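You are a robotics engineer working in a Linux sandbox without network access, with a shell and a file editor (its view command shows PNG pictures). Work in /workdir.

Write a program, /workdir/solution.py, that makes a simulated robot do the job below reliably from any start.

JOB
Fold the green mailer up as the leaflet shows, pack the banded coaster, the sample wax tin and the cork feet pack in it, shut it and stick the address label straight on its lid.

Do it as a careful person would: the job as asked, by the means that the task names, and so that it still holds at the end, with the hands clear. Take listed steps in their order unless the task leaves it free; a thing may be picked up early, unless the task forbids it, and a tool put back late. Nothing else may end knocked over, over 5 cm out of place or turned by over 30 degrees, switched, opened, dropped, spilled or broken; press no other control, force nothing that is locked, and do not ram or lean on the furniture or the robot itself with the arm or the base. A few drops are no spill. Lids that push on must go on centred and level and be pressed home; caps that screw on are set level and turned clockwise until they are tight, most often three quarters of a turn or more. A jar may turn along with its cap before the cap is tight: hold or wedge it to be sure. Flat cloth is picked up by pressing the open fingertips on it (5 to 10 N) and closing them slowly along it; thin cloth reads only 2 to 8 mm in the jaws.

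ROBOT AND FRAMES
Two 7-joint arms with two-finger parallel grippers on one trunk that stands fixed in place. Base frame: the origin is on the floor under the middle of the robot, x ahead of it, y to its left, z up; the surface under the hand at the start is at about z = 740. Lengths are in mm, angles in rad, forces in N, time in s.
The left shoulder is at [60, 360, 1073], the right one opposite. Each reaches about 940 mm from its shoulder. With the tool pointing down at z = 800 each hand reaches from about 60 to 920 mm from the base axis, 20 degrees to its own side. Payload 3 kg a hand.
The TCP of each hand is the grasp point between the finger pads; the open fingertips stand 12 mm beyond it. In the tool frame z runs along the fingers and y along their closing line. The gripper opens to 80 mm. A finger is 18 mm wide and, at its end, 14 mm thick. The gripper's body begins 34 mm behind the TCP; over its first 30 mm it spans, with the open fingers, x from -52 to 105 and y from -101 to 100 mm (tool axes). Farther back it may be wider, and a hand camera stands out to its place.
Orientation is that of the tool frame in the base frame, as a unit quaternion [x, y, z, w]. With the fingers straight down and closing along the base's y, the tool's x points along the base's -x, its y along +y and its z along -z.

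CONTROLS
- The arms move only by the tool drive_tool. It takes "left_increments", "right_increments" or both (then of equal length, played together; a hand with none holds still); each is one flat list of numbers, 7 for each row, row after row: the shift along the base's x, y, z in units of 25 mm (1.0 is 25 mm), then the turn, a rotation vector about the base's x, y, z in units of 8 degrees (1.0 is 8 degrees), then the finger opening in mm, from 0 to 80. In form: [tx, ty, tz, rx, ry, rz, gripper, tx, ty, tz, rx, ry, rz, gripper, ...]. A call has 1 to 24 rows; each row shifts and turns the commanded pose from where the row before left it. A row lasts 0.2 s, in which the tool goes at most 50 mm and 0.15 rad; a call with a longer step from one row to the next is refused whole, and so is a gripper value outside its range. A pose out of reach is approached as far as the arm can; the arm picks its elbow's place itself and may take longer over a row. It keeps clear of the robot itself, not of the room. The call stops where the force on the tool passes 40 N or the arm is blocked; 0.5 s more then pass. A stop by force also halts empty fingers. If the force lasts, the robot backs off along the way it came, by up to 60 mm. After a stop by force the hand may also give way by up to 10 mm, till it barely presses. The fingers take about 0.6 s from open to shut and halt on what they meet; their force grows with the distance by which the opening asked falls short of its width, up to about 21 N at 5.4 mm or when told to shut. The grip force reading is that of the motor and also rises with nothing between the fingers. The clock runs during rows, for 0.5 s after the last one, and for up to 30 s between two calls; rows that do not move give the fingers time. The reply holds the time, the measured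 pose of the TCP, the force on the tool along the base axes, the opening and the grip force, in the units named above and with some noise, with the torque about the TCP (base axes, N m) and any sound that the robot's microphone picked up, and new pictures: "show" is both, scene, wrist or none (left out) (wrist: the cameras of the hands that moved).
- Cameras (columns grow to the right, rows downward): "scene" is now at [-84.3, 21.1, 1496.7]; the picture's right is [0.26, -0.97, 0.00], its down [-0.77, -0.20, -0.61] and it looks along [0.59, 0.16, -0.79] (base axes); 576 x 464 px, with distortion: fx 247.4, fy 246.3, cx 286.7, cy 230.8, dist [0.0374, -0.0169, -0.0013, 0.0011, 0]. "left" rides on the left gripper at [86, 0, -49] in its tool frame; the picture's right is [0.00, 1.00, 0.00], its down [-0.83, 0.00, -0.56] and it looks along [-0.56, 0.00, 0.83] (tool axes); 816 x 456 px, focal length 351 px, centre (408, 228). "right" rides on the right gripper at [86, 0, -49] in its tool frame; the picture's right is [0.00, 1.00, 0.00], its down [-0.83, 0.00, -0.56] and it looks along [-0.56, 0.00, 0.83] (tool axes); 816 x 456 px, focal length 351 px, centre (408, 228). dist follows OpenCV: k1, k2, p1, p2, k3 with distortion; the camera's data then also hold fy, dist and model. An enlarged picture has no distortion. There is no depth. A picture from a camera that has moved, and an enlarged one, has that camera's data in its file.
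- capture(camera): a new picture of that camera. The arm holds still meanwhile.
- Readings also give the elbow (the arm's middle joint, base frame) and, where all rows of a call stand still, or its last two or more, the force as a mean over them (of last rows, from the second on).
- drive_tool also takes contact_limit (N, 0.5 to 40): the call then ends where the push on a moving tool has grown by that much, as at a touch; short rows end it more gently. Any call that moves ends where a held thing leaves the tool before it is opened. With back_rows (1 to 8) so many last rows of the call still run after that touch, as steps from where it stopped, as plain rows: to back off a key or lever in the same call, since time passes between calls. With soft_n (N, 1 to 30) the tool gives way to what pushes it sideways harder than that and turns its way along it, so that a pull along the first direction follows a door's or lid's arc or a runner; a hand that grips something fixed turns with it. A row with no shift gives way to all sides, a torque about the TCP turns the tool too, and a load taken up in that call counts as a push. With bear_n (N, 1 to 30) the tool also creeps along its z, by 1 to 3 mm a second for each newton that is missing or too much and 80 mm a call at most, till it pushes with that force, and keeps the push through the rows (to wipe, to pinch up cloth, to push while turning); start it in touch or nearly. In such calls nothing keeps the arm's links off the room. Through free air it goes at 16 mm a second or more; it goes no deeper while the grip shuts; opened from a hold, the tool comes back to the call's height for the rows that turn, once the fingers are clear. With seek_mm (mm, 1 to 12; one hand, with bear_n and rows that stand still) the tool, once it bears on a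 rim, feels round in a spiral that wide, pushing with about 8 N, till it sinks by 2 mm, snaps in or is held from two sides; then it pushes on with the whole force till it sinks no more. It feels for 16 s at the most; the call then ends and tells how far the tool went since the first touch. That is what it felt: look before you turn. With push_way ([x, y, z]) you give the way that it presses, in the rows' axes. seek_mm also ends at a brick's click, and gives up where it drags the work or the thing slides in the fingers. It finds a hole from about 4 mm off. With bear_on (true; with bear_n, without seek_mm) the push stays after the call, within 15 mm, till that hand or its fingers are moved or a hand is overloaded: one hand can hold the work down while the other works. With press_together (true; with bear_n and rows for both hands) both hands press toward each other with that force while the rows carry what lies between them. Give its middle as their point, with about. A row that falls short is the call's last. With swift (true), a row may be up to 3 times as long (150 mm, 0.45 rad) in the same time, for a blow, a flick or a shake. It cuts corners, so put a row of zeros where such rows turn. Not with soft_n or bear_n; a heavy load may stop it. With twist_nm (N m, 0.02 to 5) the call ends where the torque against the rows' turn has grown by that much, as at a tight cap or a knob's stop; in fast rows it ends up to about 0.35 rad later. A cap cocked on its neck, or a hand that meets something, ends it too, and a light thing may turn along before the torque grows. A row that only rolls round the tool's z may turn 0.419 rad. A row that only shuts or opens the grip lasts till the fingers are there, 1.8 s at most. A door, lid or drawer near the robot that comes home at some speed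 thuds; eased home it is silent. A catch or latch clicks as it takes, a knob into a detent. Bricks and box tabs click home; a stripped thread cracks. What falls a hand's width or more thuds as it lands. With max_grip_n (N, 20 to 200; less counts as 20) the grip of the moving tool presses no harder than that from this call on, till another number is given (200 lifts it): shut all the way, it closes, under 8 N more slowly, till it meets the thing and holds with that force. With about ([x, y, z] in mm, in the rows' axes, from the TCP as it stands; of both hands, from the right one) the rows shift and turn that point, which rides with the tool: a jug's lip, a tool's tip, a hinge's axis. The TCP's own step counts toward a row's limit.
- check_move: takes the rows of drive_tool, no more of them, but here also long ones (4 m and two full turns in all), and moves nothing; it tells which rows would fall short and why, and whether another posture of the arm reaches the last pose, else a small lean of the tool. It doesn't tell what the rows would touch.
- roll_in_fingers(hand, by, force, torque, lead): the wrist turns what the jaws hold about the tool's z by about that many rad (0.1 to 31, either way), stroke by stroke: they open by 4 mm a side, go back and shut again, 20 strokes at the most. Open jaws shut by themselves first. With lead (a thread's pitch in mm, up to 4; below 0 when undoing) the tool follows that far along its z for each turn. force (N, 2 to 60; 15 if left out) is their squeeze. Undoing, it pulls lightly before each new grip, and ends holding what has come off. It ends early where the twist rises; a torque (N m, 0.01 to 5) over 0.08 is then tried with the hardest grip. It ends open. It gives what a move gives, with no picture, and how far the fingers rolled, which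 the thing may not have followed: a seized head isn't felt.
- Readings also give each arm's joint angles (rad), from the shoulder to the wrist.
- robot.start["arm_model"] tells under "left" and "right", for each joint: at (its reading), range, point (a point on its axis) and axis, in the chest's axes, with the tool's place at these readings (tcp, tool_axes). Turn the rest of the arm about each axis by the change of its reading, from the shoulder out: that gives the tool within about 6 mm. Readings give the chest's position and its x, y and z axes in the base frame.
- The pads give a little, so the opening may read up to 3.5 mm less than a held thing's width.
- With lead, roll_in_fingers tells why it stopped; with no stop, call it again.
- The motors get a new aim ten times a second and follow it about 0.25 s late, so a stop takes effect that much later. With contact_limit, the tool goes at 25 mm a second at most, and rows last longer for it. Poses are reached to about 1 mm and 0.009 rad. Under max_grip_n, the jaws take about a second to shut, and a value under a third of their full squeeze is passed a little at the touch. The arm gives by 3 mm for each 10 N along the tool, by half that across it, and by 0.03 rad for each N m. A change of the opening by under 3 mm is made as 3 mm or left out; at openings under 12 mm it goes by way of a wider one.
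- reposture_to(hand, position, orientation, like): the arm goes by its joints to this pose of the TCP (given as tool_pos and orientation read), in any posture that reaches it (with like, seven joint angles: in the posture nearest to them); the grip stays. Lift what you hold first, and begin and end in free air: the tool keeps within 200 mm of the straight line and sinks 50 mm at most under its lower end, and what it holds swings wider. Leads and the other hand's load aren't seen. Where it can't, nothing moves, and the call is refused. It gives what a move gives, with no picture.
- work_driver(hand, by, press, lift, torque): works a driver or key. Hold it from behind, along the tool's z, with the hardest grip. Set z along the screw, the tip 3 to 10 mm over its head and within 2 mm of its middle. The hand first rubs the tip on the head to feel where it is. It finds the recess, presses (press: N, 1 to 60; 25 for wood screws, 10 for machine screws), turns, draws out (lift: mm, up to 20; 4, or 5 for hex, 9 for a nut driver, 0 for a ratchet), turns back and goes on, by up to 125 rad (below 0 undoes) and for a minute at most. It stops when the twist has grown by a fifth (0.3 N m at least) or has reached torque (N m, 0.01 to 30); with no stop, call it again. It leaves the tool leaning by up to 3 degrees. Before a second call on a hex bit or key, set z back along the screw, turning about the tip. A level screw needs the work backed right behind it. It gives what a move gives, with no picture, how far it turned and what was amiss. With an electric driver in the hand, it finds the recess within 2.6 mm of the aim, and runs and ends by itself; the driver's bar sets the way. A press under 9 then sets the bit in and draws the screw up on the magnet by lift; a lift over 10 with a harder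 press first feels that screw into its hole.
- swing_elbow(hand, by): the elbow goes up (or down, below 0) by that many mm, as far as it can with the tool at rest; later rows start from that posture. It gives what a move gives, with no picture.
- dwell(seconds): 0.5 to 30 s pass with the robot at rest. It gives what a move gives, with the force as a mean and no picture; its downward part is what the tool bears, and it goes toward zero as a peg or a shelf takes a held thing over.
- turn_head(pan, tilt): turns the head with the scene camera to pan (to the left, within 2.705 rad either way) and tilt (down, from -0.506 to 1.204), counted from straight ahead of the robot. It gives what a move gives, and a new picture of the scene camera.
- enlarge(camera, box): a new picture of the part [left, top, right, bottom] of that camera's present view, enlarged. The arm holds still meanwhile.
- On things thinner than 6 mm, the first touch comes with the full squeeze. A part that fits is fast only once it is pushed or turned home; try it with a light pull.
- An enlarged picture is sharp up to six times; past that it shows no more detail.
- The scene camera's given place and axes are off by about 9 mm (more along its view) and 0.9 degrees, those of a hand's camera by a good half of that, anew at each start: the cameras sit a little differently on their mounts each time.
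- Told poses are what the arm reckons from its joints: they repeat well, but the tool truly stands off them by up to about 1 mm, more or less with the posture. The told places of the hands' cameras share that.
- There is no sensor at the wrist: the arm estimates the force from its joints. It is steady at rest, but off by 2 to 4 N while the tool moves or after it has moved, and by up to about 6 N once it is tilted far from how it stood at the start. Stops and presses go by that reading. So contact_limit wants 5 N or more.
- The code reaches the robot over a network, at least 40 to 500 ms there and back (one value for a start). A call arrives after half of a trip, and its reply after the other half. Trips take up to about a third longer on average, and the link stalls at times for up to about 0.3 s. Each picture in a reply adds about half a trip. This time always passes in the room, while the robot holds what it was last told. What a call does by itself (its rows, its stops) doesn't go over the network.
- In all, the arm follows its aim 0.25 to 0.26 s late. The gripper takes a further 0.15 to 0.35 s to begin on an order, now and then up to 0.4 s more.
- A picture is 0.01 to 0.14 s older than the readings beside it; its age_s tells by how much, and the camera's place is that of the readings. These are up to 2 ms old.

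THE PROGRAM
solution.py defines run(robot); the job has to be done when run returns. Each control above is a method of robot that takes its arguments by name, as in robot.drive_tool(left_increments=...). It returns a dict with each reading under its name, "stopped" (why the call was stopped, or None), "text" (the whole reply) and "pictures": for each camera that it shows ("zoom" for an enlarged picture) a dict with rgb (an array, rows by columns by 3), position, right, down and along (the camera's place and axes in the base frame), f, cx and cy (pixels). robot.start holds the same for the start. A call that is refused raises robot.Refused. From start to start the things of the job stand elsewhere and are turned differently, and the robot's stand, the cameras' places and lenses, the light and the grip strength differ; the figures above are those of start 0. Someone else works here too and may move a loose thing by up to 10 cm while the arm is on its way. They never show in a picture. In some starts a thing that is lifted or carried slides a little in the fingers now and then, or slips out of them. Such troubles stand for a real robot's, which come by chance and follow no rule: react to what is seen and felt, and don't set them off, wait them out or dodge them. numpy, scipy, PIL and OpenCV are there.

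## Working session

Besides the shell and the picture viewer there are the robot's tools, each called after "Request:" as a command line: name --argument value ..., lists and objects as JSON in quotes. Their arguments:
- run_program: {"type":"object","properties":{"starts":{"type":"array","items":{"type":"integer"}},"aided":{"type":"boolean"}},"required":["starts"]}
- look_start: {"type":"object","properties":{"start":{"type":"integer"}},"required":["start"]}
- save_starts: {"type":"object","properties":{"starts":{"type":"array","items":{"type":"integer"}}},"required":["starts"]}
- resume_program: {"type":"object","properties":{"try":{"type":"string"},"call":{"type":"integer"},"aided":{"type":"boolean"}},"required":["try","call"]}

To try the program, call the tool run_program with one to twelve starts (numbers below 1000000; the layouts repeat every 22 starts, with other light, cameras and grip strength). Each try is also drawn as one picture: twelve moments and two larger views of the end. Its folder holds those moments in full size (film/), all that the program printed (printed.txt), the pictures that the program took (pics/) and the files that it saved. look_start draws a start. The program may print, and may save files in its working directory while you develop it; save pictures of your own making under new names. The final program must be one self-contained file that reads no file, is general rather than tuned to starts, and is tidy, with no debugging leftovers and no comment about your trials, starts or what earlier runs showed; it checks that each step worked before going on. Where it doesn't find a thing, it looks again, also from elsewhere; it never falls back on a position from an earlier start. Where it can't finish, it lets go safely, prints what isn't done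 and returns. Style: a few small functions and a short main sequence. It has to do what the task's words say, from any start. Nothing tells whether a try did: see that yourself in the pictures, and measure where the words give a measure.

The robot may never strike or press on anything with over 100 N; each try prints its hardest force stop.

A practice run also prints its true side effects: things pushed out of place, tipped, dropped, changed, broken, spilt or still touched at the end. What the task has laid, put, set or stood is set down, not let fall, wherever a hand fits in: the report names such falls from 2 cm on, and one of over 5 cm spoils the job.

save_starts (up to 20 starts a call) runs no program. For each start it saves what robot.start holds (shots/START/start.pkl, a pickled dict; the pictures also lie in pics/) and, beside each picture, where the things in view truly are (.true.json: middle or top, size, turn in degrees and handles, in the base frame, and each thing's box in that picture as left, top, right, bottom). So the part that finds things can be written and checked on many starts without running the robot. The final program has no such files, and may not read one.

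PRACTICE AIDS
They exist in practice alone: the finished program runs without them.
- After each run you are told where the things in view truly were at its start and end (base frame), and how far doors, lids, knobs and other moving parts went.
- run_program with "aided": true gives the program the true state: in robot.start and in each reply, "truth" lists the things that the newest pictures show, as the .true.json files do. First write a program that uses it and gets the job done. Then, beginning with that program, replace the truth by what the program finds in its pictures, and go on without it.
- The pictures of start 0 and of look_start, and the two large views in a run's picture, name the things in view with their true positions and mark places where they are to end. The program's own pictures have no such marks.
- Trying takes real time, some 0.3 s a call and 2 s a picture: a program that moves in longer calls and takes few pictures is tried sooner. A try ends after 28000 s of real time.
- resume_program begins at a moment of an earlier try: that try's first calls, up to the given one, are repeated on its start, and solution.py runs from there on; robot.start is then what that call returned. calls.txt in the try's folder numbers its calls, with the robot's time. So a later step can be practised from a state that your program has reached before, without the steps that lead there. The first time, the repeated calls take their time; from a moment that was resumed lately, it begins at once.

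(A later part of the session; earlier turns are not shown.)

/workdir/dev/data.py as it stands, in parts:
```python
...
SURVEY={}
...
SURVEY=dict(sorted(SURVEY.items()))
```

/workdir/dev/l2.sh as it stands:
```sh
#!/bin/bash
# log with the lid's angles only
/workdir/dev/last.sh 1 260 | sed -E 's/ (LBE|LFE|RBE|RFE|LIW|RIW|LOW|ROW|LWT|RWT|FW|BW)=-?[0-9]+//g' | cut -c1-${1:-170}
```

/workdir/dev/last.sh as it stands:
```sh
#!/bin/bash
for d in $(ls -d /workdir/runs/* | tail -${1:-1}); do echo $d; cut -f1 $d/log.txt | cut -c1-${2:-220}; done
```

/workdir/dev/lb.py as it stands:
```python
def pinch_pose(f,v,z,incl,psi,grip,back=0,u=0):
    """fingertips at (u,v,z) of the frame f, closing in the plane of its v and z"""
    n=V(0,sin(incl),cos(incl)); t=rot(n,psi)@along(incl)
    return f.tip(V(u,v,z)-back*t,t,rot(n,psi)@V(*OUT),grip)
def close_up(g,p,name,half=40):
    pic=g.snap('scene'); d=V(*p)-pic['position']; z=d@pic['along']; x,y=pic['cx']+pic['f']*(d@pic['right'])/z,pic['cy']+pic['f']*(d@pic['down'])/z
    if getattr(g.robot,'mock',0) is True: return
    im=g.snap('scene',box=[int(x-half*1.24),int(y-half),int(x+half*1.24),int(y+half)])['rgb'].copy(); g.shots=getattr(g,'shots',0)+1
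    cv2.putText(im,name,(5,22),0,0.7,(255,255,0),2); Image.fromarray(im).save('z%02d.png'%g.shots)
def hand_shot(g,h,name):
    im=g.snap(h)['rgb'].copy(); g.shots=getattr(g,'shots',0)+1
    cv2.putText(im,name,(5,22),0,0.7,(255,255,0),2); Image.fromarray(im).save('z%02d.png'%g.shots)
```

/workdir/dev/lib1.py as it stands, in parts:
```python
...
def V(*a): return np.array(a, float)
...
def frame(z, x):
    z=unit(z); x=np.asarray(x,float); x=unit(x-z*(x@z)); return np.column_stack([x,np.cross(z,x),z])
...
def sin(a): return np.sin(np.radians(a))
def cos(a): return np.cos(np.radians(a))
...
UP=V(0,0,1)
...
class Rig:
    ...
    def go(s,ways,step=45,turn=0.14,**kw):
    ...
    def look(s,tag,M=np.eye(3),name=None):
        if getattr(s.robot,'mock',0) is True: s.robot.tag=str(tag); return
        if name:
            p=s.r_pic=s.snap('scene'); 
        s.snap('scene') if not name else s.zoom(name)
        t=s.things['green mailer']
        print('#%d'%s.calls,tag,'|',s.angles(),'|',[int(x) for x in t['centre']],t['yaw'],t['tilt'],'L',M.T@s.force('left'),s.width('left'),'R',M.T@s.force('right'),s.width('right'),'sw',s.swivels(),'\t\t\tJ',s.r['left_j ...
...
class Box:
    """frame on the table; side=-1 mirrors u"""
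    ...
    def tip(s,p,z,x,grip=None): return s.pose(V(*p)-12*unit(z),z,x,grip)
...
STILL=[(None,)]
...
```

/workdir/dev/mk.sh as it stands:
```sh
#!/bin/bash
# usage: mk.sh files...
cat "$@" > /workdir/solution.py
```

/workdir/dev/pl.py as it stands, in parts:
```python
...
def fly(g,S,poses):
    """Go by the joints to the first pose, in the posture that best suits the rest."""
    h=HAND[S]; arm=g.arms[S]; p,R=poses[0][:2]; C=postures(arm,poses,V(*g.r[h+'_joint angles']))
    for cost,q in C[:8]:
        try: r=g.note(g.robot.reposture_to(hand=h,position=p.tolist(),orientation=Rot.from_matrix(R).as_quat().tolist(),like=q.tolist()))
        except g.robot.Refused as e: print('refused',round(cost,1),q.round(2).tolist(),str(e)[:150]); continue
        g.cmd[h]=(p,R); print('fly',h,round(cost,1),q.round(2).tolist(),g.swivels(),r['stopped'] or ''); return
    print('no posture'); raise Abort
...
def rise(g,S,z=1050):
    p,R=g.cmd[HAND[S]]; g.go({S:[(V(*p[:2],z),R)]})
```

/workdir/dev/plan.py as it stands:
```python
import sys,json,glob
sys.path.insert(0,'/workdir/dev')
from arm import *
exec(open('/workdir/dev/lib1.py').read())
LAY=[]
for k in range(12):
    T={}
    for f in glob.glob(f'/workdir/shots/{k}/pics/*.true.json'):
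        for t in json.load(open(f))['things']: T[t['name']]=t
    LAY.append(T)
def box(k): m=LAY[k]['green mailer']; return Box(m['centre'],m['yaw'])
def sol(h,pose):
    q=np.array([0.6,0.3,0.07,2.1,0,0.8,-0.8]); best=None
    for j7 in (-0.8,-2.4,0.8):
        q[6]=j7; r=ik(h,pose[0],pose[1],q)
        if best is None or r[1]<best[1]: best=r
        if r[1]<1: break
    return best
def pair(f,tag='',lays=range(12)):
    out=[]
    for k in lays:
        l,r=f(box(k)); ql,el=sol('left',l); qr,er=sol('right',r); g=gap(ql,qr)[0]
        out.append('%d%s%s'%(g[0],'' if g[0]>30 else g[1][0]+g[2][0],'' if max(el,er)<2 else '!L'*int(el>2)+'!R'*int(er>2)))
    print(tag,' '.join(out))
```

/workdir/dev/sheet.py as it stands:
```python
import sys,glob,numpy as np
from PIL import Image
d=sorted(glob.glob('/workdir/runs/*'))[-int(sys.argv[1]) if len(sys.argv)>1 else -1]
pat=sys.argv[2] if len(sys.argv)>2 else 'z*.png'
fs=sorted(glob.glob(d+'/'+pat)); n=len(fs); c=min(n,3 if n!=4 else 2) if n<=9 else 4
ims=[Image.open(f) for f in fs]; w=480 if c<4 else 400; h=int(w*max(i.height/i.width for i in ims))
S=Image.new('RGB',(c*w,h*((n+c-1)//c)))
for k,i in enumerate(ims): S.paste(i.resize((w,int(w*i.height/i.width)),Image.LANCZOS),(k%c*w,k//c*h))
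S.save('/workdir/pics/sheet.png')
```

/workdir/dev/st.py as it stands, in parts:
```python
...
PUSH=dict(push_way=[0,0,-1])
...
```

```bash
cd /workdir; cat > dev/m6.py <<'E'
def main(g):
    g.things.setdefault('green mailer',dict(centre=[465,120,741],yaw=-102,tilt=0,t=0)); b=Box((465,120),-102); M=b.M
    def st(tag,name=None):
        g.look(tag,M,name); t=g.things['address label']; print('#   ',(M.T@(V(*t['centre'])-b.c)).round(1),t['yaw'],t['tilt'],t['foot_top_z'],g.n-t['t'])
    t=g.things['address label']; f=Box(t['centre'],t['yaw']); rise(g,1,1100)
    fly(g,1,[(V(450,-640,1150),frame(-UP,(-1,-0.3,0)))])
    S=-1; psi=-30; P=lambda w,back=0,dz=0,dv=0: pinch_pose(f,-45+dv,80+dz,38,psi,w,back)
    fly(g,S,[P(36,40,130),P(36,40),P(36),P(0,0,100)]); g.go({S:[P(36,40)]},step=25); g.go({S:[P(36)]},step=10); st('at')
    g.go({S:[(None,None,0),(None,)]}); st('shut'); hand_shot(g,'left','shut')
    g.go({S:[P(0,0,15),P(0,0,50,8)]},step=6); st('50')
    g.go({S:[P(0,0,150,8)]},step=15); st('150')
    U=20; incl=52; L=102
    P=lambda phi,c=L,dz=0,w=0,back=0: pinch_pose(b,57-c*cos(phi),69+c*sin(phi)+dz,incl,psi,w,back,U)
    fly(g,S,[P(59,dz=70),P(59),P(12)]); g.go({S:[P(59,dz=10)]},step=15); st('hover','hover')
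    for phi,c in ((59,L),(54,L),(46,L),(36,L-0.5),(26,L-1),(18,L-2),(12,L-3)):
        g.go({S:[P(phi,c)]},step=5); st(phi,str(phi) if phi in (46,12) else None)
    hand_shot(g,'left','laid')
    R=lambda u,v,up=0: b.tip((u,v,69+up),(-0.6,-0.3,-1),(1,0,0),0)
    fly(g,1,[R(U+15,40,170),R(U+15,40)]); g.go({1:[R(U+15,40,10)]},step=25); g.go({1:STILL*8},bear_n=6,bear_on=True,**PUSH); st('press','press')
    g.go({S:[P(12,L-3,0,6),P(12,L-3,5,16),(None,)]},step=3); st('open'); hand_shot(g,'left','open')
    for k in (10,20,35):
        p=P(12,L-3,5,16); g.go({S:[(p[0]+M@V(0,-k,0),p[1],16)]},step=3); st('back%d'%k); hand_shot(g,'left','back')
E
dev/mk.sh dev/lib1.py dev/pl.py dev/st.py dev/lb.py dev/m6.py; python3 dev/mock.py 1 v | cut -c1-900
```

```text
L1 [back35 t=40 n=31] start> r:sink -136, r:leaf/block 12, r:leaf/Body 5, l:sink -85, l:label/f+ 6; shut> l:label/f+ 4; 12> gap:fing/fing 16; press> gap:fing/fing 21
fly right 3.2 [-2.33, 0.78, 2.04, 2.09, -0.68, 1.49, -0.36] [0, 50]
fly left 1.5 [0.36, 0.96, 1.21, 1.81, -2.06, 1.31, -2.43] [50, 50]
fly left 2.7 [-1.3, 0.87, 1.51, 2.6, -1.98, 0.21, -3.25] [50, 50]
fly right 2.1 [-0.6, 0.89, 1.39, 2.11, -0.54, 0.63, -0.29] [68, 50]
```

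Request:
resume_program --try "093_start1" --call 444 --aided true

```text
start 1: the program ran to its end; ended at 599 s after 52 calls; force stops 0; side effects: pk label is still touched; pk box lid is still touched; picture: runs/098_start1/film.png
truly, at the start (base frame, mm): green mailer middle [410.0, 85.0, 741.0], turned -99.0 degrees; banded coaster middle [322.0, 318.0, 791.0], turned -90.0 degrees; green mailer inside top [414.0, 84.0, 743.0], turned -99.0 degrees; sample wax tin middle [341.0, 425.0, 748.0], turned -175.0 degrees; cork feet pack middle [503.0, 432.0, 748.0], turned 126.0 degrees; address label middle [426.0, -325.0, 815.0], turned -77.0 degrees; green mailer left inner wall middle [443.0, 292.0, 741.0], turned to 0.0 degrees (shut 90.0, open 0.0); green mailer left wall top middle [437.0, 257.0, 741.0], turned to 0.0 degrees (shut 90.0, open 0.0); coaster stand middle [322.0, 318.0, 748.0], turned -80.0 degrees; green mailer tuck flap middle [693.0, 40.0, 741.0], turned to -0.0 degrees (shut 90.0, open 0.0); green mailer right lid wing middle [584.0, -61.0, 741.0], turned to 0.0 degrees (shut 90.0, open 0.0); green mailer left outer wall middle [432.0, 220.0, 741.0], turned to 0.0 degrees (shut 90.0, open 0.0); green mailer lid middle [601.0, 55.0, 741.0], turned to -0.0 degrees (shut 90.0, open 0.0); green mailer left front ear middle [335.0, 227.0, 741.0], turned to -0.0 degrees (shut 90.0, open 0.0); green mailer left back ear middle [525.0, 197.0, 741.0], turned to 0.0 degrees (shut 90.0, open 0.0); mailer leaflet middle [650.0, -335.0, 873.0], turned -94.0 degrees
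truly, at the end (base frame, mm): green mailer middle [463.0, 120.0, 741.0], turned -102.0 degrees; address label middle [461.0, 102.0, 808.0], turned -102.0 degrees; green mailer lid middle [463.0, 119.0, 806.0], turned to 91.0 degrees (shut 90.0, open 0.0); green mailer back wall middle [525.0, 106.0, 775.0], turned to 91.0 degrees (shut 90.0, open 0.0); green mailer front wall middle [400.0, 133.0, 775.0], turned to 89.4 degrees (shut 90.0, open 0.0); green mailer tuck flap middle [403.0, 132.0, 774.0], turned to 88.6 degrees (shut 90.0, open 0.0); green mailer right wall top middle [441.0, 22.0, 809.0], turned to 88.4 degrees (shut 90.0, open 0.0); green mailer right lid wing middle [444.0, 31.0, 781.0], turned to 93.3 degrees (shut 90.0, open 0.0); green mailer right inner wall middle [442.0, 25.0, 776.0], turned to 91.0 degrees (shut 90.0, open 0.0); green mailer right outer wall middle [441.0, 18.0, 775.0], turned to 89.6 degrees (shut 90.0, open 0.0); green mailer right front ear middle [407.0, 29.0, 774.0], turned to 89.6 degrees (shut 90.0, open 0.0); green mailer left wall top middle [484.0, 218.0, 809.0], turned to 90.3 degrees (shut 90.0, open 0.0); green mailer left inner wall middle [483.0, 214.0, 775.0], turned to 89.1 degrees (shut 90.0, open 0.0); coaster stand middle [322.0, 318.0, 748.0], turned -80.0 degrees; label feeder middle [451.0, -319.0, 777.0], turned -77.0 degrees; mailer leaflet middle [650.0, -335.0, 873.0], turned -94.0 degrees
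truly, parts that move: green mailer left inner wall turns from 90 (shut) to 0 (open) degrees: 0 at the start, 0 to 89.1 on the way, 89.1 at the end; green mailer left wall top turns from 90 (shut) to 0 (open) degrees: 0 at the start, 0 to 90.3 on the way, 90.3 at the end; green mailer tuck flap turns from 90 (shut) to 0 (open) degrees: -0 at the start, -0 to 88.6 on the way, 88.6 at the end; green mailer right lid wing turns from 90 (shut) to 0 (open) degrees: 0 at the start, 0 to 93.3 on the way, 93.3 at the end; green mailer left outer wall turns from 90 (shut) to 0 (open) degrees: 0 at the start, 0 to 89.6 on the way, 89.6 at the end; green mailer lid turns from 90 (shut) to 0 (open) degrees: -0 at the start, -0 to 91.1 on the way, 91 at the end; green mailer left front ear turns from 90 (shut) to 0 (open) degrees: -0 at the start, -0 to 89.6 on the way, 89.6 at the end; green mailer left back ear turns from 90 (shut) to 0 (open) degrees: 0 at the start, 0 to 0 on the way, 0 at the end
```

```bash
cd /workdir; dev/l2.sh 200; python3 dev/sheet.py
```

```text
/workdir/runs/098_start1
fly right 2.3 [-2.33, 0.78, 2.04, 2.09, -0.68, 1.49, -0.36] [65, 51] 
fly left 2.4 [0.36, 0.96, 1.21, 1.81, -2.06, 1.31, -2.43] [45, 51] 
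#7 at | RLW=93 | [465, 120, 741] -102 0 L [-2.1 -0.4 -2.4] 36.3 R [-0.5 -0.7  0.9] 59.7 sw [47, 51] 
#    [443.4  54.4  75. ] -77.0 0 [814.0, 816.0] 0
#9 shut | RLW=93 | [465, 120, 741] -102 0 L [-2.3 -6.5 12.3] 2.2 R [-0.8  0.8  1.6] 59.7 sw [47, 51] 
#    [443.   56.3  85. ] -77.0 0 [815.0, 835.0] 0
#12 50 | | [465, 120, 741] -102 0 L [-0.2 -2.1 -3.8] 0.3 R [ 1.4 -0.1  0.7] 59.7 sw [46, 51] 
#    [440.   60.8 105. ] -77.0 31 [815.0, 875.0] 0
#14 150 | RLW=93 | [465, 120, 741] -102 0 L [-0.7  0.1 -2.8] 0.3 R [0.6 0.6 3.1] 59.7 sw [45, 51] 
#    [444.   51.4 193. ] -77.0 50 [890.0, 975.0] 0
fly left 2.8 [-1.3, 0.87, 1.51, 2.6, -1.98, 0.21, -3.25] [47, 51] 
#18 hover | L=91 RLW=93 TF=89 | [465, 120, 741] -102.0 0 L [-1.  -0.8 -0.5] 0.2 R [-0.8  0.4  2.3] 59.7 sw [57, 51] 
#    [ 19.   30.6 122. ] -102.0 60 [813.0, 910.0] 0
#20 59 | L=91 RLW=93 TF=89 | [465, 120, 741] -102.0 0 L [-0.4 -1.8 -0.9] 0.2 R [-0.7  0.5  2.3] 59.7 sw [58, 51] 
#    [ 19.6  32.8 114. ] -102.0 57 [807.0, 901.0] 0
#22 54 | L=91 RLW=93 TF=89 | [465, 120, 741] -102.0 0 L [-1.3 -1.2  0. ] 0.2 R [-0.7 -0.6  1.3] 59.7 sw [59, 51] 
#    [ 19.3  29.7 112. ] -102.0 52 [807.0, 896.0] 0
#25 46 | L=91 RLW=93 TF=89 | [465, 120, 741] -102.0 0 L [-0.8 -1.8 -1.3] 0.2 R [0.6 0.4 1.5] 59.7 sw [61, 51] 
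#    [ 19.5  23.6 108. ] -102.0 43 [808.0, 887.0] 0
#27 36 | L=91 RLW=93 TF=89 | [465, 120, 741] -102.0 0 L [-1.8 -1.5 -1.3] 0.2 R [0.7 0.7 2. ] 59.7 sw [62, 51] 
#    [ 18.8  17.3 102. ] -102.0 33 [809.0, 874.0] 0
#29 26 | L=91 RLW=93 TF=89 | [465, 120, 741] -102.0 0 L [-1.  -0.  -0.9] 0.2 R [0.2 0.2 1.1] 59.7 sw [64, 51] 
#    [19.3 10.2 94. ] -102.0 24 [810.0, 859.0] 0
#31 18 | L=91 RLW=93 TF=89 | [464, 119, 741] -102.0 0 L [-1.7 -1.9 -1.1] 0.2 R [0.1 0.1 1.2] 59.7 sw [66, 51] 
#    [18.7  8.1 87. ] -102.0 6 [810.0, 845.0] 0
#34 12 | L=91 RLW=93 TF=88 | [463, 120, 741] -102.0 0 L [-1.5 -1.3  5.3] 0.2 R [0.3 0.3 1. ] 59.7 sw [67, 51] 
#    [19.1  6.1 82. ] -102.0 2 [807.0, 837.0] 0
fly right 2.1 [-0.6, 0.89, 1.39, 2.11, -0.54, 0.63, -0.29] [67, 49] 
#40 press | L=91 RLW=93 TF=88 | [463, 120, 741] -102.0 0 L [-1.2 -1.1  4.9] 0.2 R [-0.1 -0.2  6.3] 0.0 sw [67, 47] 
#    [19.1  6.1 82. ] -102.0 2 [807.0, 837.0] 0
#42 open | L=91 RLW=93 TF=89 | [463, 120, 741] -102.0 0 L [-0.2 -1.1 -1.2] 16.3 R [ 0.1 -0.5  6.5] 0.0 sw [66, 47] 
#    [18.6  4.  80. ] -102.0 2 [807.0, 832.0] 0
#45 back10 | L=91 RLW=93 TF=89 | [463, 120, 741] -102.0 0 L [-1.4 -1.3 -0.7] 16.3 R [ 0.2 -0.5  6.6] 0.0 sw [66, 47] 
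#    [18.4 -0.2 68. ] -102.0 2 [806.0, 811.0] 0
#48 back20 | L=91 RLW=93 TF=89 | [463, 120, 741] -102.0 0 L [-0.2 -0.8 -1.4] 16.3 R [-0.1 -0.1  6.4] 0.0 sw [67, 47] 
#    [18.4 -0.2 68. ] -102.0 2 [806.0, 811.0] 0
#51 back35 | L=91 RLW=93 TF=89 | [463, 120, 741] -102.0 0 L [-0.6 -2.1 -1.7] 16.3 R [-0.3 -0.2  6.1] 0.0 sw [67, 47] 
#    [18.4 -0.2 68. ] -102.0 2 [806.0, 811.0] 0
```

View /workdir/pics/sheet.png

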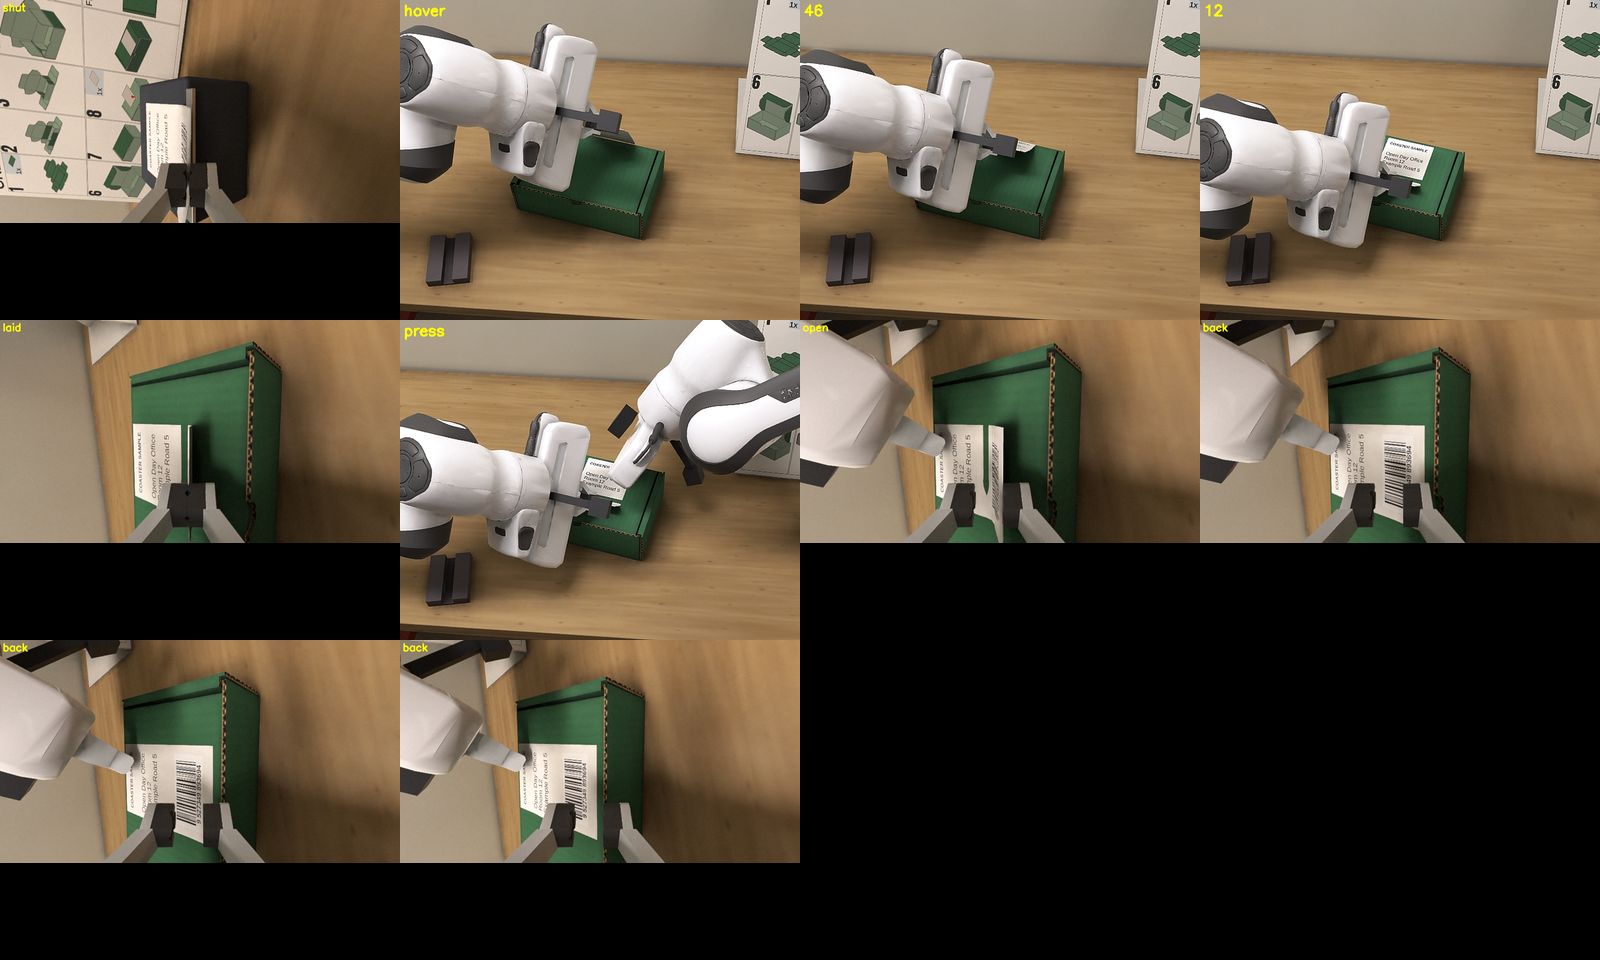

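```bash
cd /workdir; cat dev/geo.py dev/cal.py dev/survey.py dev/data.py dev/vs.py; python3 - <<'E'
import sys; sys.path.insert(0,'/workdir/dev')
from data import SURVEY
S=SURVEY[1]; print(S.keys()); 
for v in S['views']:
    print({k:(type(x).__name__ if k in('rgb','png') else x) for k,x in v.items()} if isinstance(v,dict) else v) if S['views'].index(v)<0 else None
E
ls runs | head -30 | tr '\n' ' '
```

```text
exec(open('/workdir/dev/plan.py').read())
def fill(poly,step=5):
    P=np.array(poly,float); pts=[]
    for a,b in zip(P,np.roll(P,-1,0)):
        n=int(np.linalg.norm(b-a)/3)+1; pts+=[a+(b-a)*k/n for k in range(n)]
    c=P.astype(np.float32)
    pts+=[(x,y) for x in np.arange(P[:,0].min(),P[:,0].max(),step) for y in np.arange(P[:,1].min(),P[:,1].max(),step) if cv2.pointPolygonTest(c,(x,y),False)>0]
    return np.c_[np.array(pts),np.full(len(pts),1.45)]
def rect(u0,u1,v0,v1): return [(u0,v0),(u1,v0),(u1,v1),(u0,v1)]
# name: parent, pivot, axis, outline
PAN={'base':(None,None,None,rect(-103,103,-63.8,63.8)),
 'FW':('base',(0,-63.8),(-1,0),rect(-100.5,100.5,-130.2,-63.8)),'BW':('base',(0,63.8),(1,0),rect(-100.5,100.5,63.8,131.7)),
 'L':('BW',(0,131.7),(1,0),rect(-92.3,92.3,131.7,256.1)),'T':('L',(0,256.1),(1,0),[(-87.5,256),(87.5,256),(87.5,298),(80,312),(66,317.5),(-66,317.5),(-80,312),(-87.5,298)])}
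for s,k in ((1,'R'),(-1,'L')):
    m=lambda P:[(s*u,v) for u,v in P]; ear=[(99.8,67.5),(157,67.5),(159.8,70.5),(159.8,113),(135,126),(99.8,128.5)]
    PAN[k+'FE']=('FW',(s*99.8,0),(0,-s),m([(u,-v) for u,v in ear])); PAN[k+'BE']=('BW',(s*99.8,0),(0,-s),m(ear))
    PAN[k+'OW']=('base',(s*103.2,0),(0,-s),m(rect(103.2,170.2,-65.5,65.5))); PAN[k+'WT']=(k+'OW',(s*170.2,0),(0,-s),m(rect(170.2,177.2,-61.5,61.5)))
    PAN[k+'IW']=(k+'WT',(s*177.2,0),(0,-s),m([(177.2,-61.5),(243.5,-58.5),(243.5,58.5),(177.2,61.5)]))
    PAN[k+'W']=('L',(s*92.2,0),(0,-s),m([(92.2,134),(105,137),(120,146),(135,163),(150,188),(150,229),(92.2,250)]))
PTS={k:fill(p[3]) for k,p in PAN.items()}
def xf(k,A):
    par,piv,ax,_=PAN[k]
    if par is None: return np.eye(3),np.zeros(3)
    R,t=xf(par,A); Q=rot((*ax,0),A.get(k,0)); p=V(*piv,1.45); return R@Q,t+R@(p-Q@p)
def card(A): return {k:PTS[k]@xf(k,A)[0].T+xf(k,A)[1] for k in PAN}
def parts(w):
    B={'f+':(-9,9,w/2,w/2+14,-10,12),'f-':(-9,9,-w/2-14,-w/2,-10,12),'F+':(-10,10,w/2,w/2+24,-36,-10),'F-':(-10,10,-w/2-24,-w/2,-36,-10),
       'body':(-23,23,-101,101,-60,-35),'Body':(-31,31,-101,101,-103,-60),'block':(-53,-30,-17,17,-86,-47),'cam':(30,110,-15,15,-88,-49)}
    return B
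def sdf(P,pose):
    L=(P-pose[0])@pose[1]; out={}
    for k,b in parts(pose[2] or 0).items():
        b=np.array(b,float); d=np.maximum(b[::2]-L,L-b[1::2]); out[k]=np.linalg.norm(np.maximum(d,0),axis=1)+np.minimum(d.max(1),0)
    d=np.c_[np.hypot(L[:,0],L[:,1])-44,np.maximum(L[:,2]+103,-270-L[:,2])]; out['l7']=np.linalg.norm(np.maximum(d,0),axis=1)+np.minimum(d.max(1),0)
    return out
def near(A,pose,lim=8,skip=()):
    """pose in the box frame"""
    out=[]
    for k,P in card(A).items():
        if k in skip: continue
        d=min((v.min()-1.45,n) for n,v in sdf(P,pose).items())
        if d[0]<lim: out.append('%s/%s %.0f'%(k,d[1],d[0]))
    return out
def corners(pose):
    return np.array([pose[0]+pose[1]@V(x,y,z) for b in parts(pose[2] or 0).values() for x in b[:2] for y in b[2:4] for z in b[4:]])
O=Box((0,0),0); O.c=V(0,0,0)
def solid(t,tent=False):
    a,b,c=t['size']; R=rot(UP,t['yaw']); z0,z1=t['foot_top_z']
    g=np.array([(x,y,z) for x in np.linspace(-a/2,a/2,int(a/10)+2) for y in np.linspace(-b/2,b/2,int(b/10)+2) for z in np.linspace(0,z1-z0,int((z1-z0)/10)+2)])
    if tent: g=g[abs(abs(g[:,1])-(b/2)*(1-g[:,2]/c))<6]
    return g@R.T+V(*t['centre'][:2],z0)
def clutter(k):
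    T=LAY[k]; C={}
    if 'mailer leaflet' not in T:
        c=box(k).at(*{0:(257,-10),2:(172,150),3:(257,120),4:(232,180),5:(177,110),6:(157,190),7:(212,60),9:(210,185),10:(192,105),11:(227,210)}[k],0)+V(96,-210,0)
        T['mailer leaflet']=dict(centre=c,size=[420,193,265],yaw=-90,foot_top_z=[740,1005])
    C['leaf']=solid(T['mailer leaflet'],True)
    if 'coaster stand' in T: s=T['coaster stand']; C['coas']=np.r_[solid(s),solid(dict(s,size=[16,96,99],foot_top_z=[740,839]))]
    for n in ('sample wax tin','cork feet pack'):
        if n in T: C[n[:4]]=solid(T[n])
    for n,t in T.items():
        if 'feeder' in n: C['feed']=solid(t)
    if 'address label' in T: C['label']=solid(dict(T['address label'],size=[110,140,75],foot_top_z=[740,816]))
    return C
CL=[clutter(k) for k in range(12)]
def room(h,f,tag=''):
    """f(box)->pose; least distance of the hand and wrist to the clutter, per layout"""
    out=[]
    for k in range(12):
        pose=f(box(k)); q,e=sol(h,pose); K=caps(h,q); best=(999,'')
        for n,P in CL[k].items():
            best=min(best,(min(v.min() for v in sdf(P,pose).values()),n))
            for c in ('fore','bulge','wrist','l6'):
                a,b,r=K[c]; s=np.clip((P-a)@(b-a)/((b-a)@(b-a)),0,1)[:,None]; best=min(best,(np.linalg.norm(P-a-s*(b-a),axis=1).min()-r,n+c[0].upper()))
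        out.append('%d%s%s'%(best[0],best[1] if best[0]<25 else '','!'*int(e>2)))
    print(tag,' '.join(out))
def ori(a,b,psi):
    z=-unit(V(np.tan(np.radians(a)),np.tan(np.radians(b)),1)); return z,V(cos(psi),-sin(psi),0)   # psi 0: camera outward, 90: toward the robot
def shifted(b,du,dv): return Box(b.at(du,dv,0),b.yaw)
def main(g):
    g.strict=False; rng=np.random.default_rng(1); out=[]
    def rp(side,c):
        lean=rot((1,0,0),side*rng.uniform(-8,40))@rot((0,1,0),rng.uniform(-25,25))
        a=rng.uniform(0,180); x=V(-cos(a),-side*sin(a),0)
        return c,lean@frame(DN,x)
    home=lambda s:(V(400,-s*300,1050),frame(DN,(0,-s,0)),70)
    for k in range(70):
        g.go({1:[home(1)],-1:[home(-1)]})
        s=1 if k%2 else -1
        c=V(rng.uniform(380,480),rng.uniform(-30,100),rng.uniform(960,1030))
        r=g.go({-s:[rp(-s,c)]})
        d=V(rng.uniform(-150,150),0,rng.uniform(-60,100))
        p,R=rp(s,c+d+V(0,-s*300,0))
        r=g.go({s:[(p,R)]})
        if 'other arm' not in r['text']: r=g.go({s:[(c+d+V(0,s*30,0),R)]},step=15)
        if 'other arm' in r['text'] or r['stopped']: out.append((r['left_joint angles'],r['right_joint angles'],r['stopped'],r['left_grip_width']))
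        g.cmd={h:g.pose(h) for h in HANDS}
        p,R=g.pose(HAND[s]); g.go({s:[(p+V(0,-s*120,0),R)]})
        pickle.dump(out,open('cal.pkl','wb'))
def main(g):
    g.strict=False; data=[]
    def shot(tag,cam,box=None):
        p=g.snap(cam,box=box); data.append(dict(p,tag=tag,cam=cam,pose=g.pose(cam) if cam!='scene' else None,rgb=cv2.imencode('.png',p['rgb'])[1]))
    g.note(g.robot.dwell(seconds=0.5))
    g.home(-1,(V(300,600,1120),frame(DN,(-1,0.3,0)))); g.home(1,(V(300,-600,1120),frame(DN,(-1,-0.3,0))))
    for pan in (0.55,-0.55,0.05):
        g.note(g.robot.turn_head(pan=pan,tilt=0.92)); shot('pan%g'%pan,'scene')
        if pan!=0.05: shot('zpan%g'%pan,'scene',[164,110,412,310])
    b=true_box(g)
    shot('zl','scene',[40,110,288,310]); shot('zm','scene',[164,110,412,310]); shot('zr','scene',[288,110,536,310])
    for S in (1,-1):
        h=b.on(S)
        g.home(S,h.pose((70,-20,210),DN,FRONT,80)); g.go({S:[(None,None,80)]}); shot('A',HAND[S])
        g.go({S:[h.pose((90,60,190),DN,OUT)]}); shot('B',HAND[S])
        g.go({S:[h.pose((60,-20,130),(0.15,-0.25,-1),(1,-1,0))]}); shot('C',HAND[S])
        for n in (('address label',) if S==1 else ('banded coaster','sample wax tin','cork feet pack')):
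            c=V(*g.things[n]['centre']); p=g.pose(HAND[S])[0]
            g.go({S:[(V(p[0],p[1],970),),(V(c[0]-20,c[1],max(c[2]+130,900)),frame(DN,(-1,0,0)))]}); shot(n,HAND[S])
        g.home(S,(V(300,-600*S,1120),frame(DN,(-1,-0.3*S,0))))
    pickle.dump(dict(views=data,things=g.things,start={k:v for k,v in g.robot.start.items() if k!='pictures'}),open('survey.pkl','wb'))
    print(sorted(k for k,v in g.things.items() if 'now' not in v))
import pickle,glob,numpy as np,cv2
SURVEY={}
for f in glob.glob('/workdir/runs/06[56]_start*/survey.pkl'):
    SURVEY[int(f.split('start')[1].split('/')[0])%22]=pickle.load(open(f,'rb'))
SURVEY=dict(sorted(SURVEY.items()))
import sys,pickle,cv2,numpy as np,glob
d=pickle.load(open(glob.glob('/workdir/runs/'+sys.argv[1]+'/survey.pkl')[0],'rb'))
ims=[cv2.imdecode(v['rgb'],1)[...,::-1] for v in d['views']]
S=np.zeros((290*5,400*4,3),np.uint8)
for k,(i,v) in enumerate(zip(ims,d['views'])):
    i=cv2.resize(i,(400,min(290,int(400*i.shape[0]/i.shape[1]))),interpolation=cv2.INTER_AREA).copy(); cv2.putText(i,v['cam']+' '+v['tag'],(4,16),0,0.5,(0,255,255),1); S[k//4*290:k//4*290+i.shape[0],k%4*400:k%4*400+400]=i
cv2.imwrite('/workdir/pics/sheet.png',S)
dict_keys(['views', 'things', 'start'])
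002_start1 003_start1 004_start1 005_start2 006_start1 007_start1 008_start1 009_start1 010_start1 011_start1 012_start1 013_start1 014_start1 015_start1 016_start1 017_start1 018_start1 019_start1 020_start1 021_start1 022_start1 023_start1 024_start1 025_start1 026_start1 027_start1 028_start1 029_start0 029_start1 029_start5 Traceback (most recent call last):
  File "<stdin>", line 5, in <module>
ValueError: The truth value of an array with more than one element is ambiguous. Use a.any() or a.all()
```

```bash
cd /workdir; python3 - <<'E'
import sys; sys.path.insert(0,'/workdir/dev')
from data import *
S=np.zeros((3*320,4*400,3),np.uint8)
for k,d in SURVEY.items():
    v=[v for v in d['views'] if v['tag']=='zm'][0]; i=cv2.imdecode(v['rgb'],1)[...,::-1]
    if k==0: print({a:(b if a!='rgb' else i.shape) for a,b in v.items()}); print([(v['tag'],v['cam'],v['f'],v.get('dist'),v.get('age_s')) for v in d['views']])
    S[k//4*320:k//4*320+320,k%4*400:k%4*400+400]=cv2.resize(i,(400,320),interpolation=cv2.INTER_AREA)
cv2.imwrite('pics/sheet.png',S)
E
```

```text
{'position': array([ -82. ,    4.1, 1496.4]), 'right': array([ 0.0503, -0.9987,  0.    ]), 'down': array([-0.7945, -0.04  , -0.606 ]), 'along': array([ 0.6052,  0.0305, -0.7955]), 'f': 571.4, 'cx': 285.4, 'cy': 277.4, 'age_s': 0.033, 'rgb': (461, 576, 3), 'tag': 'zm', 'cam': 'scene', 'pose': None}
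[('pan0.55', 'scene', 247.4, array([ 0.0374, -0.0169, -0.0013,  0.0011,  0.    ]), 0.034), ('zpan0.55', 'scene', 571.4, None, 0.037), ('pan-0.55', 'scene', 247.4, array([ 0.0374, -0.0169, -0.0013,  0.0011,  0.    ]), 0.051), ('zpan-0.55', 'scene', 571.4, None, 0.042), ('pan0.05', 'scene', 247.4, array([ 0.0374, -0.0169, -0.0013,  0.0011,  0.    ]), 0.046), ('zl', 'scene', 571.4, None, 0.032), ('zm', 'scene', 571.4, None, 0.033), ('zr', 'scene', 571.4, None, 0.033), ('A', 'right', 351.1, None, 0.046), ('B', 'right', 351.1, None, 0.054), ('C', 'right', 351.1, None, 0.039), ('address label', 'right', 351.1, None, 0.04), ('A', 'left', 351.1, None, 0.047), ('B', 'left', 351.1, None, 0.042), ('C', 'left', 351.1, None, 0.03), ('banded coaster', 'left', 351.1, None, 0.038), ('sample wax tin', 'left', 351.1, None, 0.023), ('cork feet pack', 'left', 351.1, None, 0.02)]
```

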